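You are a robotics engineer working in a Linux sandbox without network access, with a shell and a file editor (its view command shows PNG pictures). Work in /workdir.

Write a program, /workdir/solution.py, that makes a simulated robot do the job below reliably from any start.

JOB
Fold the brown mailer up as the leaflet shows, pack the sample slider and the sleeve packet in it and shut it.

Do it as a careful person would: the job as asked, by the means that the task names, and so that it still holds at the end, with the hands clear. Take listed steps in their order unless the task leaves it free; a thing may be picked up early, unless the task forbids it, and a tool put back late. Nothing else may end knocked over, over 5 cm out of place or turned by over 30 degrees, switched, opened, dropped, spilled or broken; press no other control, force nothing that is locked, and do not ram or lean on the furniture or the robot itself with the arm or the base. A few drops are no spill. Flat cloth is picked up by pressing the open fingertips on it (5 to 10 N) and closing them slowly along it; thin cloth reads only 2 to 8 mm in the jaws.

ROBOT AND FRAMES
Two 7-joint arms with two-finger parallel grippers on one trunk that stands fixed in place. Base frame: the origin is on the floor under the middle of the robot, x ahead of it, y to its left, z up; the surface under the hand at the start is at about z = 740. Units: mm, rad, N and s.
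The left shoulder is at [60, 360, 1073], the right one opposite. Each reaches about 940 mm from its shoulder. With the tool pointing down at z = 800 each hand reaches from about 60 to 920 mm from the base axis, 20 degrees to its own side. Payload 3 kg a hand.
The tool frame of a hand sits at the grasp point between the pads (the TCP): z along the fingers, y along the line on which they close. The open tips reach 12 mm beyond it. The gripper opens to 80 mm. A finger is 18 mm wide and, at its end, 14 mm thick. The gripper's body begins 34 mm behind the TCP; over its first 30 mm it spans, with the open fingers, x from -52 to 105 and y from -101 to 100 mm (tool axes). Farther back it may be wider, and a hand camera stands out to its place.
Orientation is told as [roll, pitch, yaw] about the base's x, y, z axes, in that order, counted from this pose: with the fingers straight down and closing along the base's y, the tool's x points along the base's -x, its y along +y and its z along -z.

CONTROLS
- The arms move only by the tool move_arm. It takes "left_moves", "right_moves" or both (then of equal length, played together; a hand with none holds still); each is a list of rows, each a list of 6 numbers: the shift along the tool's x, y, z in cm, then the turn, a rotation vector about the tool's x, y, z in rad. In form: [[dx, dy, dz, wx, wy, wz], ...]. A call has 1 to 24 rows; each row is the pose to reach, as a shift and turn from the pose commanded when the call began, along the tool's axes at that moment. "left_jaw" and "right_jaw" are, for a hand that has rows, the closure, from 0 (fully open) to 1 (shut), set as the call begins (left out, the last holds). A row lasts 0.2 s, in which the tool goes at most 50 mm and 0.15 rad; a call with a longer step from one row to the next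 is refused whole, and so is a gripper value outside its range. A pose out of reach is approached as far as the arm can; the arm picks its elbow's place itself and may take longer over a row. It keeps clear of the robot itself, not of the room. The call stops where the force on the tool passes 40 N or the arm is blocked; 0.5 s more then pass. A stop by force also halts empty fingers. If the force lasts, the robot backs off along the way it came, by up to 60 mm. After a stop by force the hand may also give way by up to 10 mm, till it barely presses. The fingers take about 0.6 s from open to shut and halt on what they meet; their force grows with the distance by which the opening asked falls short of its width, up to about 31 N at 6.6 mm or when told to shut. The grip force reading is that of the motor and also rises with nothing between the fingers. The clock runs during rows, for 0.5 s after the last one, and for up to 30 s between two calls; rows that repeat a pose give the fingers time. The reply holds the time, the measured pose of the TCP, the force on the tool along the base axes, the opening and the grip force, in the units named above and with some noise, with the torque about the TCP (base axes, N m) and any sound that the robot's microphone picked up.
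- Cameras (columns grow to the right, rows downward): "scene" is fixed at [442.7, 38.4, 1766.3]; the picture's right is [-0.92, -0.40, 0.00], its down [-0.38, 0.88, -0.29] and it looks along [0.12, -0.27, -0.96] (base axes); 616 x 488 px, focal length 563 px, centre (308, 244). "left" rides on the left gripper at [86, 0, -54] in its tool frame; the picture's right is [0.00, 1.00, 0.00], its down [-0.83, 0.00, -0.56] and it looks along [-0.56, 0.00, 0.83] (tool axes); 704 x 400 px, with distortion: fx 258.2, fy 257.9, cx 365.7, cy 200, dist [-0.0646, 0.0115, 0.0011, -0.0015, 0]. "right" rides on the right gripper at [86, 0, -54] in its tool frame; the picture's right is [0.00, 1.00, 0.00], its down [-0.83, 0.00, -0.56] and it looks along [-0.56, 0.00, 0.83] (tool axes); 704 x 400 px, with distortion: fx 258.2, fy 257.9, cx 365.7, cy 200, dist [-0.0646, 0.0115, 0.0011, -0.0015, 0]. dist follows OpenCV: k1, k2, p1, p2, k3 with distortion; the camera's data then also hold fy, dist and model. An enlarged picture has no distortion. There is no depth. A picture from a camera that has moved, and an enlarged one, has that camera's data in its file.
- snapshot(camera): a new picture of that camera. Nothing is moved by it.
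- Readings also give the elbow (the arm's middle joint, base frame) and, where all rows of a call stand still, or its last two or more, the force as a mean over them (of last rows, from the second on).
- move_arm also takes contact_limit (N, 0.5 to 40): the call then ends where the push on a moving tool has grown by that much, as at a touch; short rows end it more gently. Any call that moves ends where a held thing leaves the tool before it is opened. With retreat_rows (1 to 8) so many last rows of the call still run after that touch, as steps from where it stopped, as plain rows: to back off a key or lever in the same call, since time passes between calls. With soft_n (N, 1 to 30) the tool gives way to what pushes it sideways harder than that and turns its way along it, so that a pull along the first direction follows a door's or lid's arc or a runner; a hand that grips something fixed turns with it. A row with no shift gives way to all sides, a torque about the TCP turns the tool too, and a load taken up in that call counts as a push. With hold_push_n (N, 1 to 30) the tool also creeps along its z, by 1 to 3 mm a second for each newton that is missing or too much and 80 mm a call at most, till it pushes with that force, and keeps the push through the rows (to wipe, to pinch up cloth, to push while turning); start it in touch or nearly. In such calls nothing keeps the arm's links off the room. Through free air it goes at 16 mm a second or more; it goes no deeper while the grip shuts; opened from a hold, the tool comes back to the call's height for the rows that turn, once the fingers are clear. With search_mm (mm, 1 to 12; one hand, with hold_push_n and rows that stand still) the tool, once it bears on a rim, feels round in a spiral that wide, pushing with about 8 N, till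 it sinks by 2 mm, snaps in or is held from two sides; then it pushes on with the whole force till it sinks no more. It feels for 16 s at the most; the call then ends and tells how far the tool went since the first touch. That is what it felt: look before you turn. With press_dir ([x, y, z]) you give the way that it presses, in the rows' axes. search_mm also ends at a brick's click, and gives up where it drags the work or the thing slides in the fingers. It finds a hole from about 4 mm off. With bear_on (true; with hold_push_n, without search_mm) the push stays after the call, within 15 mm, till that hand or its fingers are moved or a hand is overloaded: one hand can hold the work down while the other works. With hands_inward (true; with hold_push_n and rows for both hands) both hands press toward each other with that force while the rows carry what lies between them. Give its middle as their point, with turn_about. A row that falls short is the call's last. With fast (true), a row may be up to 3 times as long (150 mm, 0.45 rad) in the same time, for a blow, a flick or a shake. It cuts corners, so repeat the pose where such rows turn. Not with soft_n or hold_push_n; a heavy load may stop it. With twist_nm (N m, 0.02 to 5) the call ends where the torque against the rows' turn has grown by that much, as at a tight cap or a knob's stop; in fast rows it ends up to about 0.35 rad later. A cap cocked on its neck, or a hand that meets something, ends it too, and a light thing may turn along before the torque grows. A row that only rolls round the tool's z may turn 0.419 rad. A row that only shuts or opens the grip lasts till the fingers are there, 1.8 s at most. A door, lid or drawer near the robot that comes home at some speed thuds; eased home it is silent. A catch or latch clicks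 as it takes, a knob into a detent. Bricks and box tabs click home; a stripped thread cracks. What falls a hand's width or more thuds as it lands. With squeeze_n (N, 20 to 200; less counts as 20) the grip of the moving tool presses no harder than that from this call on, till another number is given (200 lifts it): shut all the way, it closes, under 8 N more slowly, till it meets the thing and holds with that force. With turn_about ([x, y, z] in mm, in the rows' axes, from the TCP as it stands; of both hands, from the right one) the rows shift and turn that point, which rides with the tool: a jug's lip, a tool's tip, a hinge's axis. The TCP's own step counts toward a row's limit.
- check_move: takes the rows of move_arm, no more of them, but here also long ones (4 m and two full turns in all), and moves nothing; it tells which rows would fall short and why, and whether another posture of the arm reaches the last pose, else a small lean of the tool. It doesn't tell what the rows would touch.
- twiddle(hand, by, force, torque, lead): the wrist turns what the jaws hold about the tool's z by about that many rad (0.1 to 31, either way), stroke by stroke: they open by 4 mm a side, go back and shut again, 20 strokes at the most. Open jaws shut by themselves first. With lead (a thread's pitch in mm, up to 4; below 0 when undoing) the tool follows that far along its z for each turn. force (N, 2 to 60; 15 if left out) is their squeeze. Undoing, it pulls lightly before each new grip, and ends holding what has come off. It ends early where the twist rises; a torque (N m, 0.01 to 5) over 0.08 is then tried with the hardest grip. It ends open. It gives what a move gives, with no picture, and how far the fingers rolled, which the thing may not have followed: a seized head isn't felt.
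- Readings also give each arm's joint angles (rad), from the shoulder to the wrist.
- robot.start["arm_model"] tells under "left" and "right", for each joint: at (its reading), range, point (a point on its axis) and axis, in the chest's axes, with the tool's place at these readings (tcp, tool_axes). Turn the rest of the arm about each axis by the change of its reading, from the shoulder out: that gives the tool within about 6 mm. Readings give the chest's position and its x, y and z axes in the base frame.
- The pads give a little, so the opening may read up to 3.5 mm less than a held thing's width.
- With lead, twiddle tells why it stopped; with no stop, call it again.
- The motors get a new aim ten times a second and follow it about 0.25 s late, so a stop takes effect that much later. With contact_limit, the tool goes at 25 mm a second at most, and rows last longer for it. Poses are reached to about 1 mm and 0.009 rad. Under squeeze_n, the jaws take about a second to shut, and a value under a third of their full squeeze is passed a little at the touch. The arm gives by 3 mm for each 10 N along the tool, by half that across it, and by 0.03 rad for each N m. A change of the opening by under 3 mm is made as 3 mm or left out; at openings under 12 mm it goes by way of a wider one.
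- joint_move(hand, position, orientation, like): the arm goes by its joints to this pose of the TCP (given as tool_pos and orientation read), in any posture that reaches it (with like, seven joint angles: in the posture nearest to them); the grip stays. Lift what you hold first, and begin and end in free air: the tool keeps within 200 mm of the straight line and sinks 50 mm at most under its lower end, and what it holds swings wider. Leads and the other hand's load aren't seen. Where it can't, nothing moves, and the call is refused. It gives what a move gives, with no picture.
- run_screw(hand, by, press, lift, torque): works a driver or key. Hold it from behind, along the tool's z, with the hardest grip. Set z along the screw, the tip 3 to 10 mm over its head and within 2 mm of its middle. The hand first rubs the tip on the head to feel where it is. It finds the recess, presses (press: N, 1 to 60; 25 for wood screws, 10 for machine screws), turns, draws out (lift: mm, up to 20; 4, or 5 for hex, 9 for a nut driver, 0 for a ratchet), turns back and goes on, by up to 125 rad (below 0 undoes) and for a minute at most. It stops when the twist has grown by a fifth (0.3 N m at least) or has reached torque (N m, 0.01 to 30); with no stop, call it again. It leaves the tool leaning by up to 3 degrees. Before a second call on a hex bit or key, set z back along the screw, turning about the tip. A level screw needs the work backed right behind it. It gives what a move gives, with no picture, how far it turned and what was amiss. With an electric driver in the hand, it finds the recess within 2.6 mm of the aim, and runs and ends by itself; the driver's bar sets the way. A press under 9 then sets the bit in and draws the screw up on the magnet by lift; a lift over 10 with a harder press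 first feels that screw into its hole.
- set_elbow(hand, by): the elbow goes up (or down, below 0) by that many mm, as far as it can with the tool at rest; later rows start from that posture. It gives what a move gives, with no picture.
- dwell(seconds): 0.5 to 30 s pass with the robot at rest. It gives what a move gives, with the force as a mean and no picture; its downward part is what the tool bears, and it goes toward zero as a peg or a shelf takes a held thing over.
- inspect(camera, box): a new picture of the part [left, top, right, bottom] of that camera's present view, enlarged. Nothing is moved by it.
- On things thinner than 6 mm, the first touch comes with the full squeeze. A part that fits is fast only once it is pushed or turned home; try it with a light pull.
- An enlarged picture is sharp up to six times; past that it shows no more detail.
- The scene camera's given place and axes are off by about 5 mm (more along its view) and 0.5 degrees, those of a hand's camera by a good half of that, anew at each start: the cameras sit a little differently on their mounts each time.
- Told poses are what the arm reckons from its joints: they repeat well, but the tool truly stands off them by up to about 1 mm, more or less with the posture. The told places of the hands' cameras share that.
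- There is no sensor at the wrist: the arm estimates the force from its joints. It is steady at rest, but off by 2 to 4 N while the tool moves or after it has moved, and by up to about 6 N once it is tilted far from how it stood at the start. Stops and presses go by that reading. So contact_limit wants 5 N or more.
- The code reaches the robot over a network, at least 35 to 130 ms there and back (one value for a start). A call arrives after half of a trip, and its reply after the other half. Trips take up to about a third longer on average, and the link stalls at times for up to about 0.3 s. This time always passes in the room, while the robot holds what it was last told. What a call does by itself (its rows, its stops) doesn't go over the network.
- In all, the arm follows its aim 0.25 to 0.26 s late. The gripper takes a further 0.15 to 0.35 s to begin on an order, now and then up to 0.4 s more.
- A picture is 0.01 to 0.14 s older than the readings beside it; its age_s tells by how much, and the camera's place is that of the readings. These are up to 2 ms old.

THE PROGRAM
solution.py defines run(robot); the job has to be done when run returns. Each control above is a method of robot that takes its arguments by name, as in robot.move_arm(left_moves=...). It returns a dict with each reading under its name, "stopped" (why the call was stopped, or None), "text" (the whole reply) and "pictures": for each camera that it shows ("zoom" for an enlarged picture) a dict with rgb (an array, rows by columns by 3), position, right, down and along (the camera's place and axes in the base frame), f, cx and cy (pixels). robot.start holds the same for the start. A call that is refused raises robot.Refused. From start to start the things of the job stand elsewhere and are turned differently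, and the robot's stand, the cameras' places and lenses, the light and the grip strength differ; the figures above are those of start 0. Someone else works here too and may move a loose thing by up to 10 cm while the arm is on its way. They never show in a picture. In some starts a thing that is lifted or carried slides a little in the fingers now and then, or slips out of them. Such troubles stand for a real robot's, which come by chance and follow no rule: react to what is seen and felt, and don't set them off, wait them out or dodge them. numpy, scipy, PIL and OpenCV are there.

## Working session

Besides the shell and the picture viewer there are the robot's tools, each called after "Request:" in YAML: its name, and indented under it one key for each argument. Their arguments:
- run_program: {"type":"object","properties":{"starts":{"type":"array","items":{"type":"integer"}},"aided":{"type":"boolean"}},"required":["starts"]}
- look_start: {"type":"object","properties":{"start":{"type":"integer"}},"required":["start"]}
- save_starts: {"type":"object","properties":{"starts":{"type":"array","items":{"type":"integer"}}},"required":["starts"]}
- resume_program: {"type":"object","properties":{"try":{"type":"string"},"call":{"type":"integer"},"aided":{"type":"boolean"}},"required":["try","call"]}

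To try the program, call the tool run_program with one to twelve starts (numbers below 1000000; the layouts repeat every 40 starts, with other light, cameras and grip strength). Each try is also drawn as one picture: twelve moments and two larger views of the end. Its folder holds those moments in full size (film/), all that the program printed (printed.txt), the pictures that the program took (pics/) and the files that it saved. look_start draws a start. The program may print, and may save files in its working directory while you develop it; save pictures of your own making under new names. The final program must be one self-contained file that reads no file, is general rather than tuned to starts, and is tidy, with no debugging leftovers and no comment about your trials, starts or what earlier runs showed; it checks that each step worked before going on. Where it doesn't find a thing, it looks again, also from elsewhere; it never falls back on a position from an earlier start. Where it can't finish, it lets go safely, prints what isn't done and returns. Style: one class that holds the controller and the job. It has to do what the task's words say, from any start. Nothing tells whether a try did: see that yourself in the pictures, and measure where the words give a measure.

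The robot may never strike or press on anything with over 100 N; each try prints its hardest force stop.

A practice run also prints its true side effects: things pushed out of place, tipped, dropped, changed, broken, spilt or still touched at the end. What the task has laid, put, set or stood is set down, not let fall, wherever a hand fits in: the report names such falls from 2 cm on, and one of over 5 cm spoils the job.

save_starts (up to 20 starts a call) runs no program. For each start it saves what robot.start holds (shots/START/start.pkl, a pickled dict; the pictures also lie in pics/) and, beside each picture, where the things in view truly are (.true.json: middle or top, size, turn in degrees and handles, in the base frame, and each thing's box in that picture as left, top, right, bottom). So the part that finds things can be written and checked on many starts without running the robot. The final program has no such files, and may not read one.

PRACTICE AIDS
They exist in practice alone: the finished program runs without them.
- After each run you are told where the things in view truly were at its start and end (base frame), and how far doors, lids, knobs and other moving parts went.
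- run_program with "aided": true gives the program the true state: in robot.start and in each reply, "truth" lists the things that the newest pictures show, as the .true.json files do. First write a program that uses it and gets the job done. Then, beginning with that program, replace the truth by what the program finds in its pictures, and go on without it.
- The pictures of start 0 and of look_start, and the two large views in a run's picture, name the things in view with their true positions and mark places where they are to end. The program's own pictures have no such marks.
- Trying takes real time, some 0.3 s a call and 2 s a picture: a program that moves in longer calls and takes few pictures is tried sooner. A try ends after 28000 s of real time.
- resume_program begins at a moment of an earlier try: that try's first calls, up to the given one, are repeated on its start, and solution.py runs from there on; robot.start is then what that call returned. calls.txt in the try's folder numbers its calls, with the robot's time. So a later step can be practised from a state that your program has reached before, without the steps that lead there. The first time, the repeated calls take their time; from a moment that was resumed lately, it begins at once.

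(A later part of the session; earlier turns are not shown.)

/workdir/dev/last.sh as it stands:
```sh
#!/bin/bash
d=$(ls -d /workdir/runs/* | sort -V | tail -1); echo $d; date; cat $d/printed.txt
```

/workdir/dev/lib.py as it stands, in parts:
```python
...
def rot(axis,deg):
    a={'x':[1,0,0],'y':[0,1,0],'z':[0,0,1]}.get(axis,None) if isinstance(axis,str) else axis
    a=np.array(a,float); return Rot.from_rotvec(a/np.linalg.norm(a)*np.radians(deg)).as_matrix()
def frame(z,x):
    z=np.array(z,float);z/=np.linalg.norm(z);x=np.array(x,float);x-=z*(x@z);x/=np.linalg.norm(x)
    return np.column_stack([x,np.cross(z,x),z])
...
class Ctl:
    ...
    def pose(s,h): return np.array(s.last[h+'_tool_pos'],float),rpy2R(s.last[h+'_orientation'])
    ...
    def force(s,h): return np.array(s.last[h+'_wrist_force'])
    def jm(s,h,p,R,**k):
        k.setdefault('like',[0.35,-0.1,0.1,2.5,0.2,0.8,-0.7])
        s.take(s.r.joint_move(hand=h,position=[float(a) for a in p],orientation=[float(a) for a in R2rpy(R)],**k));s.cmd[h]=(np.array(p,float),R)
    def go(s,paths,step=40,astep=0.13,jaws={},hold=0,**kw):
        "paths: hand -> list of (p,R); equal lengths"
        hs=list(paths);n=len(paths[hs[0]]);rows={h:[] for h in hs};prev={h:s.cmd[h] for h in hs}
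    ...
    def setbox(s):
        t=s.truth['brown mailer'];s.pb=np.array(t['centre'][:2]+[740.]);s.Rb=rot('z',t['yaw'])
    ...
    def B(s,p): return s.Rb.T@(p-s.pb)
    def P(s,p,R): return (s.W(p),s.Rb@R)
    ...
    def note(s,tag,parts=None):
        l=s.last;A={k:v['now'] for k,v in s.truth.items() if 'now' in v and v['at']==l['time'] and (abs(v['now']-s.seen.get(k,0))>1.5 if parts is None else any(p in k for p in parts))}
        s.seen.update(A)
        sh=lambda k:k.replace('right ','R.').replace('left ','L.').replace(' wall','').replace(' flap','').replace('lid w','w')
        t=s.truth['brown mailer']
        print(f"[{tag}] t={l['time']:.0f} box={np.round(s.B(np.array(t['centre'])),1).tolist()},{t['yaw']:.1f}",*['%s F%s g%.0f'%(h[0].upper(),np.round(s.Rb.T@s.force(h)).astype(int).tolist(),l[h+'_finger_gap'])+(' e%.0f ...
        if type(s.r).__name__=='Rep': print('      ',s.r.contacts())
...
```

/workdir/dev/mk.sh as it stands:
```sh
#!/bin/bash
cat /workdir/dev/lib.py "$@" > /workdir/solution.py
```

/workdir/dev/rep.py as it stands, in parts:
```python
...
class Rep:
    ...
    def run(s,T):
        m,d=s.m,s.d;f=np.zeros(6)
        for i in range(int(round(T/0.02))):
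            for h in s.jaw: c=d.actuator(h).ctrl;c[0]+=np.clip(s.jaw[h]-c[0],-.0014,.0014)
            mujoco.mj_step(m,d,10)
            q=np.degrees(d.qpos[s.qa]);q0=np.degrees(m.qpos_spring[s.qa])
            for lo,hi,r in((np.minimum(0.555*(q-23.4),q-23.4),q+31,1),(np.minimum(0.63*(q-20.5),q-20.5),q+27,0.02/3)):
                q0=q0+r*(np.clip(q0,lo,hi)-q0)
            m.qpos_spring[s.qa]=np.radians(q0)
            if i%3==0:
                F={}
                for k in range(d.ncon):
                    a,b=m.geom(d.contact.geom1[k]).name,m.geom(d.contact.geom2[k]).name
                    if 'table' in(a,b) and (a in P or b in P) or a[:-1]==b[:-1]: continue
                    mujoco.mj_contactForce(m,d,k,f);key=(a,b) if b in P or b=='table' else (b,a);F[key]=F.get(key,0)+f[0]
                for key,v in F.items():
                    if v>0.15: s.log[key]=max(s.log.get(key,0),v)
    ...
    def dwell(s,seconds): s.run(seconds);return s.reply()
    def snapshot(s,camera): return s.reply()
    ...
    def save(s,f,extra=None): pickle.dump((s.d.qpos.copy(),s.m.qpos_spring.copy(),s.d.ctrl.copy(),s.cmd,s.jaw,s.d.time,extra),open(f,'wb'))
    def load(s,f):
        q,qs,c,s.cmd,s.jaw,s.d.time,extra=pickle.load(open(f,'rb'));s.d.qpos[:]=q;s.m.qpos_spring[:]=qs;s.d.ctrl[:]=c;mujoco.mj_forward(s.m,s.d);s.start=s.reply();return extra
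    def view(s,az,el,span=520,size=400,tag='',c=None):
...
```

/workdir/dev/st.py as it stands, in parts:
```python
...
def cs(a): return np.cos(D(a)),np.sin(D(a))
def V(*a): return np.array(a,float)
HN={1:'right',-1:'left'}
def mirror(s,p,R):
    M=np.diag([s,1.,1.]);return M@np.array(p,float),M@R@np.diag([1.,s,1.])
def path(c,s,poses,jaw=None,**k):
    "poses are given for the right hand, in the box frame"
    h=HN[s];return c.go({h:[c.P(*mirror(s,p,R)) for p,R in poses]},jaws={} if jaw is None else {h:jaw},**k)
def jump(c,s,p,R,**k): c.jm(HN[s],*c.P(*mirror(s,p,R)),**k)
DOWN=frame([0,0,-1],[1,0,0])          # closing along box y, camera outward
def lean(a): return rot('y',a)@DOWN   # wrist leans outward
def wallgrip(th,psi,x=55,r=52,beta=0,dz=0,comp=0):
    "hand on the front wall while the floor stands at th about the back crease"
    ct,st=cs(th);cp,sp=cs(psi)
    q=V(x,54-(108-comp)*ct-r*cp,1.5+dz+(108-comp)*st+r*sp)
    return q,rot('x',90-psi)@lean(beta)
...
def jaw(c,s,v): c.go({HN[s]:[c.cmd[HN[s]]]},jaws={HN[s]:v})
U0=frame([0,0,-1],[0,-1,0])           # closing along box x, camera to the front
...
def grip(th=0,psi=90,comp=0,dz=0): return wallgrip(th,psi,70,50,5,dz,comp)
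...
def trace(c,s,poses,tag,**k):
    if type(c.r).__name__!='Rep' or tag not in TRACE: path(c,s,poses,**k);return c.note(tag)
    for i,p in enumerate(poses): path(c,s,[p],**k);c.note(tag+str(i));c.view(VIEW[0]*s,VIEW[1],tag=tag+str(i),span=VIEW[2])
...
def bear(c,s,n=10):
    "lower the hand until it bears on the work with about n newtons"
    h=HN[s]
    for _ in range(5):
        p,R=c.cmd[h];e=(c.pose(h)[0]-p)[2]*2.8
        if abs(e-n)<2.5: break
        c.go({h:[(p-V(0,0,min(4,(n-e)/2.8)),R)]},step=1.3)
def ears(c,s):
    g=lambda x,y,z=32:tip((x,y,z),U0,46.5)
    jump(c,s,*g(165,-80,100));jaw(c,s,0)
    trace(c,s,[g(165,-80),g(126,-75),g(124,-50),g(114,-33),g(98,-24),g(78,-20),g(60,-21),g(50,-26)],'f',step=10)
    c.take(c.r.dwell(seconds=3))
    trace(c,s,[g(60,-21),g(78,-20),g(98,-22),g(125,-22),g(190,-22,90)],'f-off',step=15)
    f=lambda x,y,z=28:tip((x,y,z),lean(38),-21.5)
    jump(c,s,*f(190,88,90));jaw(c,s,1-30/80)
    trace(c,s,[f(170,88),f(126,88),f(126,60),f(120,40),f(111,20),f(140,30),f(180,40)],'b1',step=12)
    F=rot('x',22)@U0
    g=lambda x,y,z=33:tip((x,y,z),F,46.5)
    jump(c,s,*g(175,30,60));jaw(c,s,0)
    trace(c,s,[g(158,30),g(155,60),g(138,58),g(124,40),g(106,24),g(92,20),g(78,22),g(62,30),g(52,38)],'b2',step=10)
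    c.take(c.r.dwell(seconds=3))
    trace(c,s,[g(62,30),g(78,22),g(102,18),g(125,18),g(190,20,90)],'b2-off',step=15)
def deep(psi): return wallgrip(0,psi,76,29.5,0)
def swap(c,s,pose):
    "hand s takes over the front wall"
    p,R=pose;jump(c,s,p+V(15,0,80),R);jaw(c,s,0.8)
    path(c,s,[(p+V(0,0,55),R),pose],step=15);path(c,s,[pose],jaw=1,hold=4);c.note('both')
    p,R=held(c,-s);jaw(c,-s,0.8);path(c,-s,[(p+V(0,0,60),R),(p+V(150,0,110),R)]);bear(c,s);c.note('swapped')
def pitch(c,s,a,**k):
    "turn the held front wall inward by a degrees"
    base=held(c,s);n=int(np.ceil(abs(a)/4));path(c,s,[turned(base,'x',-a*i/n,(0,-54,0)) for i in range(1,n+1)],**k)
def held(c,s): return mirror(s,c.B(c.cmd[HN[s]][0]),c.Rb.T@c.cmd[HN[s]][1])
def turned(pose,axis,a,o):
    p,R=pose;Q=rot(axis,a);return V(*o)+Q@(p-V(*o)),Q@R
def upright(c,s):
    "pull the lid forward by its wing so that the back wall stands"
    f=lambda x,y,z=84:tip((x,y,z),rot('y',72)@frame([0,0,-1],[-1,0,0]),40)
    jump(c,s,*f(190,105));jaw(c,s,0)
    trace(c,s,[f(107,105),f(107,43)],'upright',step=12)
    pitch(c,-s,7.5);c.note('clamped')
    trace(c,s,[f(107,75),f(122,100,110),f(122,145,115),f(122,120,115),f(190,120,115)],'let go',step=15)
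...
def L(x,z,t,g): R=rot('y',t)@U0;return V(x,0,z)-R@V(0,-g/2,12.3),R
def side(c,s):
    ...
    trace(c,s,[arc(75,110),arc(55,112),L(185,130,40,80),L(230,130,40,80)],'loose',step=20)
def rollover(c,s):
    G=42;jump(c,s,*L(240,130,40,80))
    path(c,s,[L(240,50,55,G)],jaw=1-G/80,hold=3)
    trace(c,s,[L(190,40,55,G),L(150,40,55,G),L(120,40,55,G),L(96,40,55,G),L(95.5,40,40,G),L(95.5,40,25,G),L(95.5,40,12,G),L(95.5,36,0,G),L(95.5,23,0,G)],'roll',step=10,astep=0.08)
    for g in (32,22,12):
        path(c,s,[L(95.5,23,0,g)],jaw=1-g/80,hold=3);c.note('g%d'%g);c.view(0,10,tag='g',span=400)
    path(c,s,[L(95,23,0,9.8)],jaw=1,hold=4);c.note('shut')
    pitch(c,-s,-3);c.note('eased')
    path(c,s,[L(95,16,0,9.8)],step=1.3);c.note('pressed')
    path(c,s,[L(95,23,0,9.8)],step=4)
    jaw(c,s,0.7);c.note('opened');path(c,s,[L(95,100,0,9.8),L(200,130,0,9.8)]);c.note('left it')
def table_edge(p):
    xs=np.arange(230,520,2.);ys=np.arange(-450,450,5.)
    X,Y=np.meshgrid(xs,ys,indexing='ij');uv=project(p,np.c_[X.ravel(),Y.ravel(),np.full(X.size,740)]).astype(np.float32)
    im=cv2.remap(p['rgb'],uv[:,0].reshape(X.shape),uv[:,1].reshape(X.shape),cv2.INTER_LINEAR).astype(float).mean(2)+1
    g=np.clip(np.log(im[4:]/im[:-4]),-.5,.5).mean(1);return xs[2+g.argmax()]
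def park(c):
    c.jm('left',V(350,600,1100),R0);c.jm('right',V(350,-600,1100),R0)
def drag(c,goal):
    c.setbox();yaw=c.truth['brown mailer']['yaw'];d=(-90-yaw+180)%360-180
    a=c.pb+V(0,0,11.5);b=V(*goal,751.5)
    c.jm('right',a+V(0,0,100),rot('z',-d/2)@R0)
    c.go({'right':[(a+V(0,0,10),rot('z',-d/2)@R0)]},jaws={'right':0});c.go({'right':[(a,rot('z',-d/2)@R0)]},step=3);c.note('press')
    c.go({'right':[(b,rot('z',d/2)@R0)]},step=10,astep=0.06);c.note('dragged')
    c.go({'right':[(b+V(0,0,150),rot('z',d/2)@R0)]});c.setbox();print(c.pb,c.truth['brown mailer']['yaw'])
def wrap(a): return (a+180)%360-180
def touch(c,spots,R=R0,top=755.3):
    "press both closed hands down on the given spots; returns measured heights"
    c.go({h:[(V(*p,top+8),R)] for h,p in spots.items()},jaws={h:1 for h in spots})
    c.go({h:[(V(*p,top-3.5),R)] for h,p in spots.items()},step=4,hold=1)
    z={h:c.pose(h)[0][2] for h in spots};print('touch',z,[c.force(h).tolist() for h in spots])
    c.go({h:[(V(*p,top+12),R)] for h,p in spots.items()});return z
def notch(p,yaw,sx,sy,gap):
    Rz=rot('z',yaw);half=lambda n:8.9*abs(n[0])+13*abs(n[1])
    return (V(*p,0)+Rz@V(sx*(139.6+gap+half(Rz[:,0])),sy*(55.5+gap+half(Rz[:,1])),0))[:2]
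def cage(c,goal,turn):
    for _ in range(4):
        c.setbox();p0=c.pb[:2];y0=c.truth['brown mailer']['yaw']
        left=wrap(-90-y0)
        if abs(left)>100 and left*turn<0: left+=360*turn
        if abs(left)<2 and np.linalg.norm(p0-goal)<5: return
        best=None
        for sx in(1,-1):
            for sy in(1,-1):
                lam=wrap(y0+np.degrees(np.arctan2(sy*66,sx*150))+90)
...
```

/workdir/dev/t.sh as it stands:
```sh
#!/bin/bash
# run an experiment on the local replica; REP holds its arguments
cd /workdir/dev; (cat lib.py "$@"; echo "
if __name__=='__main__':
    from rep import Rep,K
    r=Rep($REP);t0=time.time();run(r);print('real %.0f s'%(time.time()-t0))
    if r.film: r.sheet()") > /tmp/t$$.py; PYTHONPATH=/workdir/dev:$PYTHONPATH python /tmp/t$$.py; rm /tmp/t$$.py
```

View /workdir/runs/039_start6/film.png

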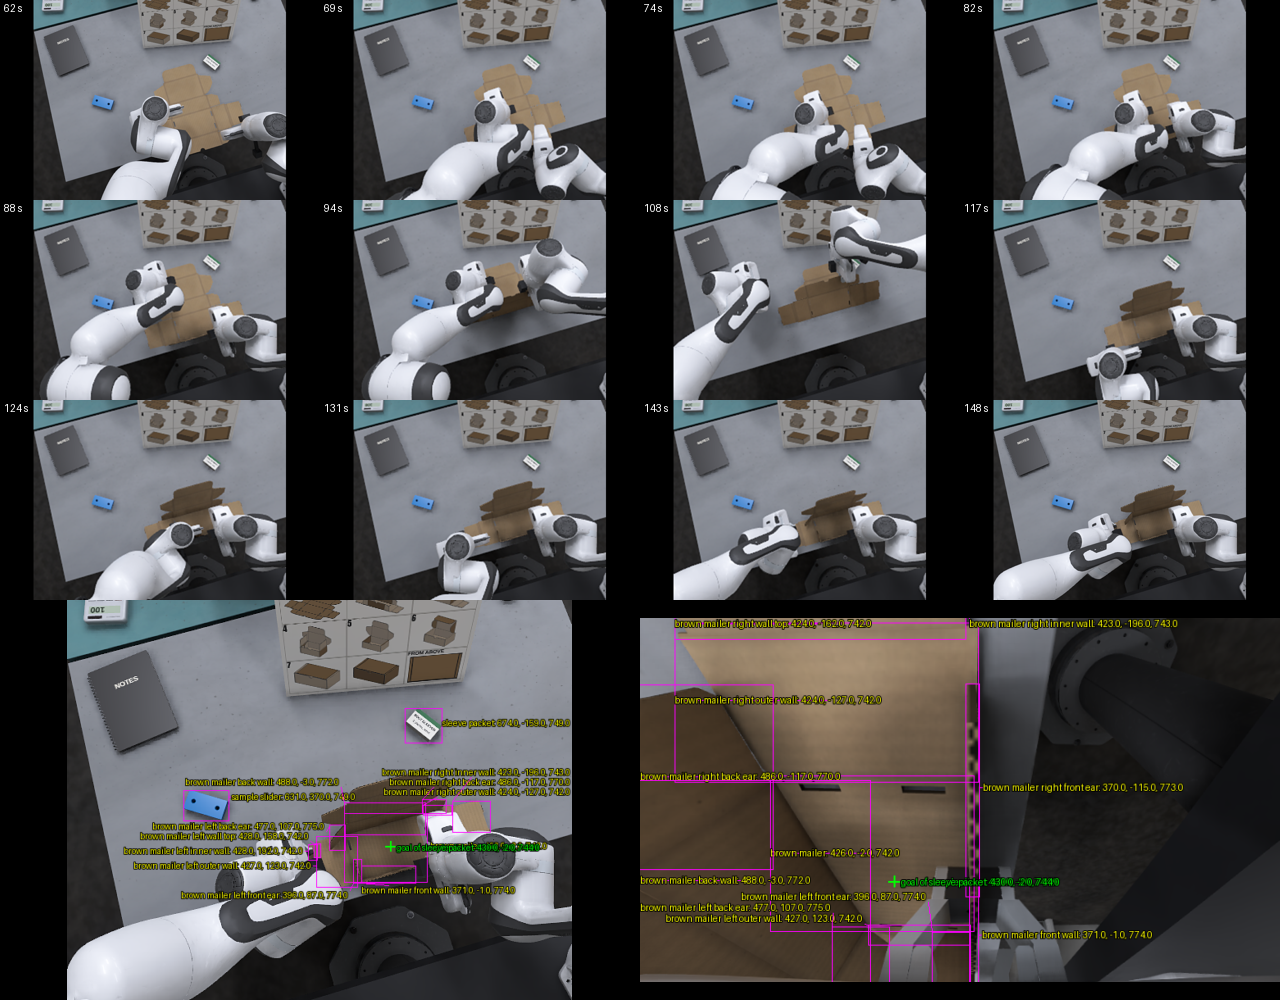

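```bash
cd /workdir; python - <<'E'
s=open('dev/st.py').read()
s=s.replace("def jump(c,s,p,R,**k): c.jm(HN[s],*c.P(*mirror(s,p,R)),**k)","""def jump(c,s,p,R,**k):
    "by way of a station high up at the side, where the arm takes a good posture"
    q,Q=held(c,s);st=V(290,0,200)
    if np.linalg.norm(q-st)>1: path(c,s,[(V(q[0],q[1],max(q[2],110)),Q),(st,Q)])
    c.jm(HN[s],*c.P(*mirror(s,st,R)),**k);path(c,s,[(V(p[0],p[1],max(p[2],110)),R),(p,R)])""")
s=s.replace("jump(c,s,*g(175,30,60));jaw(c,s,0)","path(c,s,[f(200,30,80),g(175,30,70)],jaw=0)")
s=s.replace("jump(c,s,*f(190,88,90));jaw(c,s,1-30/80)","path(c,s,[f(190,88,90)],jaw=1-30/80)")
s=s.replace("G=42;jump(c,s,*L(240,130,40,80))","G=42;path(c,s,[L(240,130,40,80)])")
open('dev/st.py','w').write(s)
s=open('dev/lib.py').read()
s=s.replace("s.cmd[h]=(np.array(p,float),R)\n","s.cmd[h]=(np.array(p,float),R)\n        assert not s.last['stopped'],s.last['stopped']\n")
open('dev/lib.py','w').write(s)
E
cat > dev/e8.py <<'E'
def run(robot):
    c=Ctl(robot);c.setbox();bear(c,1);ears(c,-1);pitch(c,1,-5);swap(c,-1,deep(85));ears(c,1);upright(c,1);side(c,1);rollover(c,1)
E
grep -n "113\.\|112\.\|111\.\|114\." runs/039_start6/calls.txt; dev/mk.sh dev/st.py dev/e8.py
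```

```text
64:64 112.2 s move_arm
65:65 113.4 s move_arm
```

```bash
cd /workdir; sed -i 's/bear(c,1);ears/ears/' dev/e8.py; dev/mk.sh dev/st.py dev/e8.py
```

```text
(no output)
```

Request:
resume_program:
  try: "runs/039_start6"
  call: 65
  aided: true

```text
start 6: the program ran to its end; ended at 295 s after 72 calls; force stops 0; side effects: sample box front is still touched; picture: runs/040_start6/film.png
truly, at the start (base frame, mm): brown mailer middle [496.0, 14.0, 741.0], turned 90.0 degrees; sample slider middle [631.0, 370.0, 749.0], turned -123.0 degrees; brown mailer inside top [492.0, 14.0, 743.0], turned 90.0 degrees; sleeve packet middle [674.0, -159.0, 749.0], turned -146.0 degrees; brown mailer left front ear middle [580.0, -100.0, 741.0], turned to -0.0 degrees (shut 90.0, open 0.0); brown mailer left wall top middle [496.0, -146.0, 741.0], turned to 0.0 degrees (shut 90.0, open 0.0); brown mailer left inner wall middle [496.0, -180.0, 741.0], turned to 0.0 degrees (shut 90.0, open 0.0); brown mailer left outer wall middle [496.0, -111.0, 741.0], turned to -0.0 degrees (shut 90.0, open 0.0); brown mailer front wall middle [581.0, 14.0, 741.0], turned to 0.0 degrees (shut 90.0, open 0.0); brown mailer left back ear middle [412.0, -100.0, 741.0], turned to 0.0 degrees (shut 90.0, open 0.0); brown mailer right inner wall middle [496.0, 208.0, 741.0], turned to 0.0 degrees (shut 90.0, open 0.0); brown mailer right wall top middle [496.0, 174.0, 741.0], turned to 0.0 degrees (shut 90.0, open 0.0); brown mailer right front ear middle [580.0, 128.0, 741.0], turned to -0.0 degrees (shut 90.0, open 0.0); brown mailer right outer wall middle [496.0, 139.0, 741.0], turned to -0.0 degrees (shut 90.0, open 0.0); brown mailer back wall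 middle [410.0, 14.0, 741.0], turned to -0.0 degrees (shut 90.0, open 0.0); brown mailer right back ear middle [412.0, 128.0, 741.0], turned to -0.0 degrees (shut 90.0, open 0.0)
truly, at the end (base frame, mm): brown mailer middle [424.0, -4.0, 742.0], turned -90.0 degrees; sample slider middle [631.0, 370.0, 749.0], turned -123.0 degrees; brown mailer inside top [428.0, -4.0, 743.0], turned -90.0 degrees; sleeve packet middle [674.0, -159.0, 749.0], turned -146.0 degrees; brown mailer left front ear middle [393.0, 86.0, 772.0], turned to 91.9 degrees (shut 90.0, open 0.0); brown mailer front wall middle [369.0, -4.0, 773.0], turned to 88.6 degrees (shut 90.0, open 0.0); brown mailer left outer wall middle [424.0, 121.0, 742.0], turned to 0.6 degrees (shut 90.0, open 0.0); brown mailer left back ear middle [460.0, 87.0, 775.0], turned to 88.7 degrees (shut 90.0, open 0.0); brown mailer left wall top middle [423.0, 156.0, 742.0], turned to 0.2 degrees (shut 90.0, open 0.0); brown mailer right wall top middle [424.0, -136.0, 794.0], turned to 49.6 degrees (shut 90.0, open 0.0); brown mailer right inner wall middle [424.0, -105.0, 806.0], turned to 64.0 degrees (shut 90.0, open 0.0); brown mailer right lid wing middle [500.0, -109.0, 855.0], turned to -1.2 degrees (shut 90.0, open 0.0); brown mailer left inner wall middle [423.0, 191.0, 743.0], turned to -0.0 degrees (shut 90.0, open 0.0); brown mailer back wall middle [484.0, -3.0, 773.0], turned to 79.3 degrees (shut 90.0, open 0.0); brown mailer right outer wall middle [424.0, -117.0, 766.0], turned to 51.2 degrees (shut 90.0, open 0.0); brown mailer right back ear middle [460.0, -95.0, 776.0], turned to 86.6 degrees (shut 90.0, open 0.0)
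truly, parts that move: brown mailer left front ear turns from 90 (shut) to 0 (open) degrees: -0 at the start, -0 to 160.4 on the way, 91.9 at the end; brown mailer left wall top turns from 90 (shut) to 0 (open) degrees: 0 at the start, 0 to 0.3 on the way, 0.2 at the end; brown mailer left inner wall turns from 90 (shut) to 0 (open) degrees: 0 at the start, 0 to 0 on the way, -0 at the end; brown mailer left outer wall turns from 90 (shut) to 0 (open) degrees: -0 at the start, -0 to 8.1 on the way, 0.6 at the end; brown mailer front wall turns from 90 (shut) to 0 (open) degrees: 0 at the start, -2.7 to 91.7 on the way, 88.6 at the end; brown mailer left back ear turns from 90 (shut) to 0 (open) degrees: 0 at the start, 0 to 160.8 on the way, 88.7 at the end; brown mailer right inner wall turns from 90 (shut) to 0 (open) degrees: 0 at the start, 0 to 111.4 on the way, 64 at the end; brown mailer right wall top turns from 90 (shut) to 0 (open) degrees: 0 at the start, 0 to 91.2 on the way, 49.6 at the end
, 1, 3] g3 e228 R F[0, 1, 5] g3 e-284 front=85 L.back ear=92
[swapped] t=182 box=[0.0, 1.0, 2.0],-90.0 L F[-1, -1, 12] g3 e228 R F[0, 1, -2] g16 e-307 
[f] t=198 box=[-1.0, 1.0, 1.0],-90.0 L F[-2, 0, 8] g3 e228 R F[-1, 1, 0] g80 e-312 R.front ear=157
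[f-off] t=205 box=[-1.0, 1.0, 2.0],-90.0 L F[1, 0, 8] g3 e228 R F[0, 1, -1] g80 e-334 R.front ear=90
[b1] t=213 box=[0.0, 1.0, 2.0],-90.0 L F[0, 0, 9] g3 e228 R F[0, 4, -2] g30 e-549 R.back ear=33
[b2] t=224 box=[-1.0, 2.0, 2.0],-89.0 L F[1, 0, 9] g3 e227 R F[0, 0, -3] g80 e-164 R.back ear=160 back=71
[b2-off] t=231 box=[-1.0, 1.0, 2.0],-90.0 L F[1, 0, 8] g3 e227 R F[0, 0, -2] g80 e-281 R.back ear=92
[upright] t=244 box=[1.0, -1.0, 2.0],-91.0 L F[0, 1, 8] g3 e228 R F[1, 10, -2] g80 e-313 R.wing=8
[clamped] t=245 box=[1.0, -2.0, 2.0],-92.0 L F[2, -2, 9] g3 e252 R F[1, 9, -1] g80 e-313 front=92
[let go] t=249 box=[0.0, 0.0, 2.0],-90.0 L F[1, -1, 8] g3 e251 R F[-1, 6, -2] g80 e-344 back=87 R.wing=-1
[rolled] t=257 box=[-1.0, 0.0, 15.0],-90.0 L F[2, 0, 3] g3 e279 R F[0, 4, -2] g80 e-342 back=83 L.outer=8
[under] t=259 box=[-1.0, 0.0, 15.0],-90.0 L F[2, 0, 4] g3 e279 R F[0, 4, -3] g80 e-285 
[down] t=263 box=[0.0, 1.0, 2.0],-90.0 L F[-2, -1, 11] g3 e250 R F[-1, 4, -3] g80 e-285 R.outer=9 R.wall top=4 R.inner=4 L.outer=1
[lift] t=266 box=[0.0, 2.0, 2.0],-90.0 L F[-2, -2, 12] g3 e250 R F[1, 3, -2] g80 e-296 R.outer=90 R.wall top=7 R.inner=6
[loose] t=271 box=[0.0, 2.0, 2.0],-90.0 L F[-3, -2, 12] g3 e250 R F[0, 3, -1] g80 e-362 R.wall top=1 R.inner=1
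[roll] t=281 box=[-2.0, 3.0, 1.0],-89.0 L F[-3, -1, 12] g3 e250 R F[0, 0, 2] g42 e-180 R.wall top=91 R.inner=53
[g32] t=282 box=[-1.0, 3.0, 1.0],-89.0 L F[-1, -1, 12] g3 e250 R F[-1, 1, 2] g32 e-182 R.back ear=89 R.inner=61
[g22] t=284 box=[0.0, 2.0, 1.0],-89.0 L F[-1, -1, 12] g3 e250 R F[-3, 0, 0] g22 e-184 R.inner=72
[g12] t=285 box=[2.0, 2.0, 1.0],-90.0 L F[3, -1, 10] g3 e250 R F[-3, -2, 3] g16 e-188 R.wall top=76 R.inner=96 L.back ear=90
[shut] t=287 box=[1.0, 2.0, 1.0],-90.0 L F[1, -1, 9] g3 e250 R F[-2, -1, 5] g9 e-183 R.wall top=69 R.inner=111
[eased] t=288 box=[1.0, 2.0, 1.0],-90.0 L F[0, 2, 11] g3 e244 R F[-1, -1, 3] g9 e-183 front=89
[pressed] t=290 box=[1.0, 2.0, 1.0],-90.0 L F[0, 2, 11] g3 e244 R F[3, -6, 25] g9 e-183 
[opened] t=293 box=[1.0, 2.0, 2.0],-90.0 L F[0, 0, 10] g3 e244 R F[-2, 0, -2] g24 e-184 R.inner=99
[left it] t=294 box=[2.0, 2.0, 2.0],-90.0 L F[0, 0, 12] g3 e243 R F[0, 1, -1] g24 e-365 R.outer=51 R.wall top=50 R.back ear=87 back=79 R.inner=64
```

```bash
cd /workdir; dev/last.sh | head -14 | cut -c1-220
```

```text
/workdir/runs/040_start6
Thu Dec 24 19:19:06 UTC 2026
[f] t=129 box=[1.0, 2.0, 1.0],-91.0 L F[-2, 1, 1] g80 e317 R F[2, 2, 6] g3 e-307 front=89 back=69 L.front ear=160
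[f-off] t=136 box=[0.0, 1.0, 1.0],-90.0 L F[2, 1, 1] g80 e334 R F[2, 2, 7] g3 e-307 L.front ear=92
[b1] t=144 box=[-1.0, 0.0, 1.0],-90.0 L F[3, -2, 1] g30 e557 R F[2, 1, 9] g3 e-306 back=79 L.back ear=33
[b2] t=155 box=[0.0, 1.0, 1.0],-90.0 L F[-2, 0, 2] g80 e162 R F[3, 0, 11] g3 e-306 back=70 L.back ear=161
[b2-off] t=162 box=[-1.0, 1.0, 1.0],-90.0 L F[2, 1, 1] g80 e280 R F[1, 1, 6] g3 e-306 back=69
[both] t=178 box=[0.0, 0.0, 1.0],-90.0 L F[2, 1, 3] g3 e228 R F[0, 1, 5] g3 e-284 front=85 L.back ear=92
[swapped] t=182 box=[0.0, 1.0, 2.0],-90.0 L F[-1, -1, 12] g3 e228 R F[0, 1, -2] g16 e-307 
[f] t=198 box=[-1.0, 1.0, 1.0],-90.0 L F[-2, 0, 8] g3 e228 R F[-1, 1, 0] g80 e-312 R.front ear=157
[f-off] t=205 box=[-1.0, 1.0, 2.0],-90.0 L F[1, 0, 8] g3 e228 R F[0, 1, -1] g80 e-334 R.front ear=90
[b1] t=213 box=[0.0, 1.0, 2.0],-90.0 L F[0, 0, 9] g3 e228 R F[0, 4, -2] g30 e-549 R.back ear=33
[b2] t=224 box=[-1.0, 2.0, 2.0],-89.0 L F[1, 0, 9] g3 e227 R F[0, 0, -3] g80 e-164 R.back ear=160 back=71
[b2-off] t=231 box=[-1.0, 1.0, 2.0],-90.0 L F[1, 0, 8] g3 e227 R F[0, 0, -2] g80 e-281 R.back ear=92
```

```bash
cd /workdir; tail -12 runs/040_start6/calls.txt; cat > dev/e9.py <<'E'
def run(robot):
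    c=Ctl(robot);c.setbox();c.strict=False
    P=['right outer','right wall top','right inner','back wall','front wall']
    def n(t): c.note(t,P);print('   ',c.B(c.pose('right')[0]).round(1),c.last['right_finger_gap'],c.last['right_gripper_force'])
    n('start');p,R=held(c,1)
    path(c,1,[(p,R)],jaw=1-8.5/80,hold=5);n('loose')
    for d in (2,4,6,8,10):
        path(c,1,[(p-V(0,0,d),R)],step=1.3);n('down%d'%d)
        if c.force('right')[2]>24: break
    Image.fromarray(robot.snapshot(camera='right')['pictures']['right']['rgb']).save('a.png')
    jaw(c,1,.7);n('open');path(c,1,[(p+V(0,0,20),R)],step=5);n('up')
E
dev/mk.sh dev/st.py dev/e9.py
```

```text
126 273.5 s move_arm
127 278.9 s move_arm
128 281.1 s move_arm
129 282.5 s move_arm
130 283.9 s move_arm
131 285.3 s move_arm
132 287.2 s move_arm
133 288.0 s move_arm
134 289.8 s move_arm
135 290.8 s move_arm
136 292.9 s move_arm
137 294.5 s move_arm
```

Request:
resume_program:
  try: "runs/040_start6"
  call: 133
  aided: true

```text
start 6: the program ran to its end; ended at 299 s after 9 calls; force stops 0; side effects: sample box front is still touched; picture: runs/041_start6/film.png
truly, at the start (base frame, mm): brown mailer middle [496.0, 14.0, 741.0], turned 90.0 degrees; sample slider middle [631.0, 370.0, 749.0], turned -123.0 degrees; brown mailer inside top [492.0, 14.0, 743.0], turned 90.0 degrees; sleeve packet middle [674.0, -159.0, 749.0], turned -146.0 degrees; brown mailer left front ear middle [580.0, -100.0, 741.0], turned to -0.0 degrees (shut 90.0, open 0.0); brown mailer left wall top middle [496.0, -146.0, 741.0], turned to 0.0 degrees (shut 90.0, open 0.0); brown mailer left inner wall middle [496.0, -180.0, 741.0], turned to 0.0 degrees (shut 90.0, open 0.0); brown mailer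 left outer wall middle [496.0, -111.0, 741.0], turned to -0.0 degrees (shut 90.0, open 0.0); brown mailer front wall middle [581.0, 14.0, 741.0], turned to 0.0 degrees (shut 90.0, open 0.0); brown mailer left back ear middle [412.0, -100.0, 741.0], turned to 0.0 degrees (shut 90.0, open 0.0); brown mailer right inner wall middle [496.0, 208.0, 741.0], turned to 0.0 degrees (shut 90.0, open 0.0); brown mailer right wall top middle [496.0, 174.0, 741.0], turned to 0.0 degrees (shut 90.0, open 0.0); brown mailer right front ear middle [580.0, 128.0, 741.0], turned to -0.0 degrees (shut 90.0, open 0.0); brown mailer right outer wall middle [496.0, 139.0, 741.0], turned to -0.0 degrees (shut 90.0, open 0.0); brown mailer back wall middle [410.0, 14.0, 741.0], turned to -0.0 degrees (shut 90.0, open 0.0); brown mailer right back ear middle [412.0, 128.0, 741.0], turned to -0.0 degrees (shut 90.0, open 0.0)
truly, at the end (base frame, mm): brown mailer middle [424.0, -3.0, 742.0], turned -90.0 degrees; sample slider middle [631.0, 370.0, 749.0], turned -123.0 degrees; brown mailer inside top [428.0, -3.0, 743.0], turned -90.0 degrees; sleeve packet middle [674.0, -159.0, 749.0], turned -146.0 degrees; brown mailer right wall top middle [424.0, -93.0, 805.0], turned to 80.4 degrees (shut 90.0, open 0.0); brown mailer right inner wall middle [424.0, -89.0, 775.0], turned to 98.8 degrees (shut 90.0, open 0.0); brown mailer right outer wall middle [424.0, -97.0, 773.0], turned to 89.6 degrees (shut 90.0, open 0.0); brown mailer left front ear middle [393.0, 86.0, 772.0], turned to 91.9 degrees (shut 90.0, open 0.0); brown mailer right front ear middle [393.0, -93.0, 772.0], turned to 89.5 degrees (shut 90.0, open 0.0); brown mailer right back ear middle [455.0, -93.0, 773.0], turned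 to 89.5 degrees (shut 90.0, open 0.0); brown mailer front wall middle [369.0, -3.0, 773.0], turned to 89.1 degrees (shut 90.0, open 0.0); brown mailer left outer wall middle [423.0, 122.0, 742.0], turned to 0.7 degrees (shut 90.0, open 0.0); brown mailer left back ear middle [454.0, 87.0, 772.0], turned to 91.1 degrees (shut 90.0, open 0.0); brown mailer right lid wing middle [483.0, -108.0, 857.0], turned to -1.3 degrees (shut 90.0, open 0.0); brown mailer left wall top middle [423.0, 157.0, 742.0], turned to 0.2 degrees (shut 90.0, open 0.0); brown mailer back wall middle [479.0, -3.0, 773.0], turned to 87.8 degrees (shut 90.0, open 0.0)
truly, parts that move: brown mailer left front ear turns from 90 (shut) to 0 (open) degrees: -0 at the start, -0 to 160.4 on the way, 91.9 at the end; brown mailer left wall top turns from 90 (shut) to 0 (open) degrees: 0 at the start, 0 to 0.3 on the way, 0.2 at the end; brown mailer left inner wall turns from 90 (shut) to 0 (open) degrees: 0 at the start, 0 to 0 on the way, -0 at the end; brown mailer left outer wall turns from 90 (shut) to 0 (open) degrees: -0 at the start, -0 to 8.1 on the way, 0.7 at the end; brown mailer front wall turns from 90 (shut) to 0 (open) degrees: 0 at the start, 0 to 91.7 on the way, 89.1 at the end; brown mailer left back ear turns from 90 (shut) to 0 (open) degrees: 0 at the start, 0 to 160.8 on the way, 91.1 at the end; brown mailer right inner wall turns from 90 (shut) to 0 (open) degrees: 0 at the start, 0 to 111.1 on the way, 98.8 at the end; brown mailer right wall top turns from 90 (shut) to 0 (open) degrees: 0 at the start, 0 to 91 on the way, 80.4 at the end
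[start] t=287 box=[0.0, 0.0, 1.0],-90.0 L F[0, 3, 10] g3 e245 R F[2, 0, 3] g9 e-185 R.inner=111 R.outer=90 R.wall top=69 front=89 back=84
    [89.9 -1.6 37.3] 9.0 34.9
[loose] t=289 box=[0.0, 0.0, 2.0],-90.0 L F[-1, 2, 11] g3 e245 R F[1, 1, -2] g9 e-185 R.inner=111 R.outer=90 R.wall top=69 front=89 back=84
    [90.  -1.8 37.3] 9.2 4.3
[down2] t=290 box=[0.0, 0.0, 1.0],-90.0 L F[-1, 2, 11] g3 e245 R F[3, -2, 5] g10 e-183 R.inner=103 R.outer=90 R.wall top=77 front=89 back=83
    [89.6 -1.3 35.2] 9.5 4.9
[down4] t=291 box=[0.0, 0.0, 1.0],-90.0 L F[0, 2, 10] g3 e245 R F[1, -1, 5] g10 e-183 R.inner=102 R.outer=90 R.wall top=78 front=89 back=83
    [89.9 -1.1 33.6] 9.5 5.2
[down6] t=292 box=[0.0, 0.0, 1.0],-90.0 L F[0, 2, 10] g3 e245 R F[3, 0, 7] g10 e-182 R.inner=101 R.outer=90 R.wall top=80 front=89 back=83
    [90.  -1.  32.9] 9.5 5.5
  NOTE ['heard: click, click']
[down8] t=294 box=[0.0, 0.0, 1.0],-90.0 L F[0, 3, 10] g3 e245 R F[4, 0, 12] g10 e-182 R.inner=100 R.outer=90 R.wall top=80 front=89 back=86
    [90.  -0.9 32.8] 9.5 5.4
[down10] t=294 box=[0.0, 0.0, 1.0],-90.0 L F[0, 3, 10] g3 e245 R F[5, -3, 18] g10 e-182 R.inner=100 R.outer=90 R.wall top=80 front=89 back=88
    [89.9 -0.9 32.7] 9.5 5.6
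[open] t=297 box=[0.0, 0.0, 2.0],-90.0 L F[-1, 2, 10] g3 e245 R F[-1, -2, -1] g24 e-182 R.inner=99 R.outer=90 R.wall top=80 front=89 back=88
    [90.  -1.1 33. ] 24.5 0.1
[up] t=299 box=[0.0, 0.0, 2.0],-90.0 L F[-1, 1, 11] g3 e244 R F[0, 0, -2] g24 e-197 R.inner=99 R.outer=90 R.wall top=80 front=89 back=88
    [89.1 -2.  55.4] 24.5 0.0
```

```bash
cd /workdir; python - <<'E'
s=open('dev/rep.py').read()
s=s.replace("            m.qpos_spring[s.qa]=np.radians(q0)\n","""            for h in s.jaw:
                ix=[s.names.index(h+' '+n) for n in('outer wall','wall top','inner wall')]
                if q[ix[0]]>85 and q[ix[1]]>70 and q[ix[1]]+q[ix[2]]>177:
                    q0[ix]=(90,81,99)
                    for i_ in ix: j=m.joint(s.names[i_]);j.stiffness=8;m.dof_damping[j.dofadr]=.05
            m.qpos_spring[s.qa]=np.radians(q0)
""")
open('dev/rep.py','w').write(s)
s=open('dev/st.py').read()
a=s.index("    for g in (32,22,12):");b=s.index("def table_edge")
s=s[:a]+'''    for g in (32,22,12):
        path(c,s,[L(95.5,23,0,g)],jaw=1-g/80,hold=3);c.note('g%d'%g)
    path(c,s,[L(95,23,0,9.8)],jaw=1,hold=4);c.note('shut')
    if ease: pitch(c,-s,-3)
    path(c,s,[L(95,23,0,9.8)],jaw=1-8.5/80,hold=5)
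    path(c,s,[L(95,14,0,9.8)],step=1.3);c.note('pressed')
    path(c,s,[L(95,23,0,9.8)],step=4)
    jaw(c,s,0.7);c.note('opened');path(c,s,[L(95,100,0,9.8),L(200,130,0,9.8)]);c.note('left it')
def take(c,s,pose):
    "grip the front wall, coming down in front of the tuck"
    p,R=pose;jump(c,s,p+V(0,-30,70),R);jaw(c,s,0)
    path(c,s,[(p+V(0,-30,0),R),pose],step=15);path(c,s,[pose],jaw=1,hold=5);bear(c,s);c.note('taken')
def leave(c,s):
    p,R=held(c,s);path(c,s,[(p,R)],jaw=0,hold=3);path(c,s,[(p+V(0,-30,4),R),(p+V(0,-30,70),R)],step=20)
    station(c,s)
def tuck(c,s):
    R=lean(45);f=lambda y,z,x=45:(V(x,y,z),R)
    jump(c,s,*f(95,215,200));jaw(c,s,1)
    trace(c,s,[f(95,208),f(60,206),f(35,200),f(15,190),f(2,178),f(0,170)],'tuck',step=10)
    c.take(c.r.dwell(seconds=1))
    trace(c,s,[f(10,200),f(30,235),f(30,235,200)],'tuck off',step=15)
def wing(c,s):
    R=rot('y',80)@frame([0,0,-1],[-1,0,0])
    f=lambda x,y,g=48:(V(x,y,124)-R@V(0,-g/2,12.3),R)
    jump(c,s,*f(190,90));jaw(c,s,1-48/80)
    trace(c,s,[f(120,90),f(118,50),f(104,32),f(84,24),f(64,23),f(50,32),f(47,36)],'wing',step=10)
    path(c,s,[f(47,60-WG,WG)],jaw=1-WG/80,hold=3);c.note('wing pinched');c.view(20*s,70,tag='pinched',span=400)
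    c.take(c.r.dwell(seconds=2.5))
    path(c,s,[f(47,36)],jaw=1-48/80,hold=2)
    trace(c,s,[f(64,23),f(100,23),f(190,23)],'wing off',step=15)
WG=float(os.environ.get('WG',17))
def swing(c,s):
    "turn the box so that its lid faces the other hand"
    bear(c,s,3);base=held(c,s);path(c,s,[turned(base,'z',a,(0,0,0)) for a in range(6,91,6)]);c.setbox();c.note('swung')
def shut(c,s):
    B=rot('x',-46)@frame([0,0,-1],[0,1,0]);b=lambda y,z=60:(V(0,y,z),B)
    jump(c,-s,*b(110,90));jaw(c,-s,0);path(c,-s,[b(90),b(71.5)],step=8)
    def on(l,t,d=32):
        (cl,sl),(ca,sa)=cs(l),cs(l+t);q=V(0,54-104.5*sl-d*sa+1.5*ca,64.5+104.5*cl+d*ca+1.5*sa)
        return q+V(0,8.9*np.clip(ca*3,-1,1),12.3),U0
    p,R=on(0,50);jump(c,s,p+V(0,0,30),R);jaw(c,s,1-60/80)
    trace(c,s,[on(*a) for a in((0,50),(3,65),(7,80),(12,95),(22,108),(35,116),(48,118),(58,116),(68,112))],'shut',step=8)
    trace(c,s,[(V(0,-66,z),U0) for z in(80,60,45,36,31)],'down',step=5)
    c.take(c.r.dwell(seconds=8))
    trace(c,s,[(V(0,-70,z),U0) for z in(40,100)],'up',step=10)
    c.take(c.r.dwell(seconds=8));c.note('end',['lid','tuck'])
'''+s[b:]
s=s.replace("def rollover(c,s):","def rollover(c,s,ease=True):")
a=s.index("def jump(");b=s.index("DOWN=frame")
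s=s[:a]+'''def station(c,s):
    h=HN[s];p,R=c.cmd[h];st=V(max(c.pb[0],430),c.pb[1]-290*s,960)
    if np.linalg.norm(p-st)>1: c.go({h:[(V(p[0],p[1],max(p[2],850)),R),(st,R)]})
    return st
def jump(c,s,p,R,**k):
    "by way of a station high up at the side, where the arm takes a good posture"
    st=station(c,s);c.jm(HN[s],st,c.P(*mirror(s,p,R))[1],**k);path(c,s,[(V(p[0],p[1],max(p[2],110)),R),(p,R)])
'''+s[b:]
open('dev/st.py','w').write(s)
E
cat > dev/e7.py <<'E'
def run(robot):
    if type(robot).__name__=='Rep': robot.load('/tmp/s2.pkl')
    c=Ctl(robot);c.cmd=dict(robot.cmd);c.setbox();upright(c,1);side(c,1);rollover(c,1);swap(c,1,grip());side(c,-1);rollover(c,-1,False);leave(c,1)
    if type(robot).__name__=='Rep': robot.save('/tmp/s3.pkl')
E
cat > dev/e10.py <<'E'
def run(robot):
    if type(robot).__name__=='Rep': robot.load('/tmp/s3.pkl')
    c=Ctl(robot);c.cmd=dict(robot.cmd);c.setbox();take(c,1,wallgrip(0,90,66,50,15));tuck(c,-1);wing(c,-1);station(c,-1);leave(c,1)
    c.setbox();take(c,-1,wallgrip(0,90,25,50,0));wing(c,1);station(c,1);swing(c,-1);leave(c,-1)
    if type(robot).__name__=='Rep': robot.save('/tmp/s4.pkl')
E
cat > dev/e11.py <<'E'
def run(robot):
    if type(robot).__name__=='Rep': robot.load('/tmp/s4.pkl')
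    c=Ctl(robot);c.cmd=dict(robot.cmd);c.setbox();shut(c,-1)
E
export REP="k=K*1.1,mu=0.45,pad=0.8"; for e in 5 6 7; do dev/t.sh st.py e$e.py | cut -c1-200; done > /tmp/o.txt; grep '^\[' /tmp/o.txt | tail -19;  dev/t.sh st.py e10.py | cut -c1-220
```

```text
[shut] t=197 box=[-0.3, -0.8, 1.5],-89.8 L F[-2, -1, 10] g3 R F[-1, 0, 0] g9 
[pressed] t=202 box=[-0.1, -0.8, 1.5],-89.8 L F[-1, 3, 9] g3 R F[0, 1, 19] g9 back=84
[opened] t=203 box=[0.1, -0.9, 1.5],-89.8 L F[-1, 0, 9] g3 R F[0, 0, 0] g24 front=89 lid=-4
[left it] t=205 box=[0.1, -0.9, 1.5],-89.8 L F[-1, 0, 9] g3 R F[0, 0, 0] g24 
[both] t=213 box=[-0.1, -0.2, 1.5],-89.4 L F[-1, 0, 8] g3 R F[0, -1, 0] g3 
[swapped] t=217 box=[-0.2, -0.0, 1.5],-89.4 L F[0, 0, 0] g16 R F[0, -1, 9] g3 
[rolled] t=223 box=[1.0, -0.1, 14.2],-89.4 L F[0, 0, 0] g80 R F[0, 0, 1] g3 
[under] t=225 box=[1.0, -0.2, 13.9],-89.3 L F[0, 0, 0] g80 R F[-1, 0, 1] g3 
[down] t=228 box=[-0.0, -0.2, 1.5],-89.4 L F[0, 0, 0] g80 R F[0, -1, 11] g3 L.outer=11 L.wall top=4 L.inner=2
[lift] t=231 box=[-0.1, -0.2, 1.5],-89.5 L F[-1, 0, 0] g80 R F[0, -1, 11] g3 L.outer=81 L.wall top=18 L.inner=15
[loose] t=235 box=[-0.1, -0.1, 1.5],-89.5 L F[0, 0, 0] g80 R F[0, 0, 11] g3 L.outer=41 L.wall top=7 L.inner=8
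[roll] t=245 box=[0.1, 0.3, 1.5],-89.7 L F[-1, 0, 2] g42 R F[0, 0, 10] g3 L.back ear=90 L.outer=88 L.wall top=76 L.inner=67
[g32] t=246 box=[0.7, 0.3, 1.5],-89.8 L F[1, 0, 2] g32 R F[2, 0, 10] g3 L.inner=75
[g22] t=248 box=[1.0, 0.3, 1.5],-89.8 L F[2, 0, 1] g22 R F[2, 0, 10] g3 L.wall top=79 L.inner=85
[g12] t=249 box=[1.1, 0.3, 1.5],-89.8 L F[0, 0, 0] g12 R F[3, -1, 10] g3 L.outer=90 L.inner=99
[shut] t=250 box=[0.7, 0.2, 1.5],-89.7 L F[1, -1, 4] g9 R F[2, 0, 10] g3 L.front ear=90 L.wall top=82
[pressed] t=254 box=[0.6, 0.2, 1.5],-89.7 L F[1, 0, 19] g9 R F[2, 0, 10] g3 
[opened] t=256 box=[0.4, 0.1, 1.5],-89.6 L F[0, 0, 0] g24 R F[1, 0, 10] g3 
[left it] t=257 box=[0.3, 0.1, 1.5],-89.7 L F[0, 0, 0] g24 R F[1, 0, 10] g3 
[taken] t=272 box=[0.8, 0.5, 1.5],-88.8 L F[0, 0, 0] g24 R F[0, 0, 9] g3 front=90 back=83 lid=-3 R.front ear=90 R.back ear=90 R.outer=89 R.wall top=75 R.inner=99 R.wing=-7 L.front ear=90 L.back ear=90 L.outer=89 L.wall t
       R.outer|R.front ear 0.5, R.wall top|R.front ear 12.0, L.outer|L.front ear 0.4, L.wall top|L.front ear 12.5, R.wall top|R.back ear 2.9, L.wall top|L.back ear 1.7, R.outer|R.back ear 0.4, L.outer|L.back ear 0.3
[tuck] t=284 box=[4.2, 0.8, 17.5],-91.3 L F[-40, 18, 53] g-0 R F[15, -17, 16] g4 front=86 lid=20 tuck=89
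       R.outer|R.back ear 0.3, R.wall top|R.back ear 4.2, L.wall top|L.back ear 3.6, R.outer|R.front ear 0.4, R.palm|R.lid wing 7.0, R.palm|lid 12.0, R.palm|tuck flap 28.1, L.inner|L.back ear 0.8, R.inner|R.back ear 0.7
[tuck off] t=289 box=[-0.1, -1.0, 7.5],-89.0 L F[0, 0, 0] g-0 R F[-2, -3, 8] g3 front=90 lid=-1 tuck=44
       R.outer|R.front ear 0.3, R.palm|lid 5.5, R.palm|tuck flap 28.5, R.palm|R.lid wing 2.6, R.wall top|R.back ear 5.6, R.inner|R.back ear 1.0, L.wall top|L.back ear 5.0, L.inner|L.back ear 0.9, L.shanka|tuck flap 0.4
[wing] t=299 box=[2.1, 0.8, 5.7],-89.4 L F[-3, 0, 1] g48 R F[1, 0, 7] g3 lid=6 L.wing=135
       R.outer|R.front ear 0.3, R.wall top|R.back ear 4.7, R.inner|R.back ear 0.9, L.wall top|L.back ear 4.2, L.inner|L.back ear 0.8, L.inner|L.front ear 1.1, L.tipa|L.lid wing 3.7, R.inner|R.front ear 0.6, L.outer|L.fro
[wing pinched] t=300 box=[2.0, 0.2, 5.0],-89.1 L F[-4, 1, 2] g18 R F[1, -1, 6] g3 lid=8 L.wing=153
       L.tipa|L.lid wing 4.2, R.wall top|R.back ear 4.9, R.inner|R.back ear 1.1, L.wall top|L.back ear 4.3, L.inner|L.back ear 1.1, R.outer|R.front ear 0.2, L.tipb|lid 8.0, R.outer|R.back ear 0.3
[wing off] t=307 box=[2.1, 0.0, 2.6],-88.9 L F[0, 0, 0] g48 R F[-2, -1, 5] g3 lid=2 L.wing=88
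       L.tipb|lid 4.8, L.tipa|L.lid wing 3.9, R.outer|R.back ear 0.2, R.outer|R.front ear 0.3, R.wall top|R.back ear 1.3, L.wall top|L.back ear 0.7
[taken] t=323 box=[3.5, 0.5, 1.5],-87.9 L F[0, 1, 10] g3 R F[0, 0, 0] g80 
       R.outer|R.front ear 1.1, R.wall top|R.back ear 5.3, L.wall top|L.back ear 5.5, R.wall top|R.front ear 9.6, L.outer|L.front ear 1.0, L.wall top|L.front ear 9.4, R.inner|R.front ear 3.2, L.inner|L.front ear 3.3, L.i
[wing] t=333 box=[2.4, 0.6, 1.5],-87.5 L F[-2, 1, 10] g3 R F[3, -1, 1] g48 R.wing=140
       R.wall top|R.back ear 1.3, L.wall top|L.back ear 1.3, R.outer|R.front ear 0.3, R.shankb|R.lid wing 12.0, R.tipb|R.lid wing 5.9, R.outer|R.back ear 0.3, L.palm|lid 2.2
[wing pinched] t=334 box=[2.4, 0.6, 1.5],-87.5 L F[-2, 1, 10] g3 R F[1, 1, 2] g18 back=85 lid=6 R.wing=159
       R.tipb|R.lid wing 3.6, R.wall top|R.back ear 1.9, L.wall top|L.back ear 1.1, R.tipa|lid 4.6, R.outer|R.front ear 0.2, R.outer|R.back ear 0.3
[wing off] t=341 box=[2.4, 0.6, 1.5],-87.4 L F[-1, 1, 9] g3 R F[0, 0, 0] g48 back=83 lid=2 R.wing=92
       R.outer|R.front ear 0.3, R.tipa|lid 4.0, R.tipb|R.lid wing 3.1, R.outer|R.back ear 0.3, R.wall top|R.back ear 1.6, L.wall top|L.back ear 1.1
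[swung] t=347 box=[0.0, 0.0, 1.5],-177.5 L F[1, 0, 3] g3 R F[0, 0, 0] g48 
       R.outer|R.front ear 0.3, R.wall top|R.back ear 1.1, L.wall top|L.back ear 0.9
real 9 s
```

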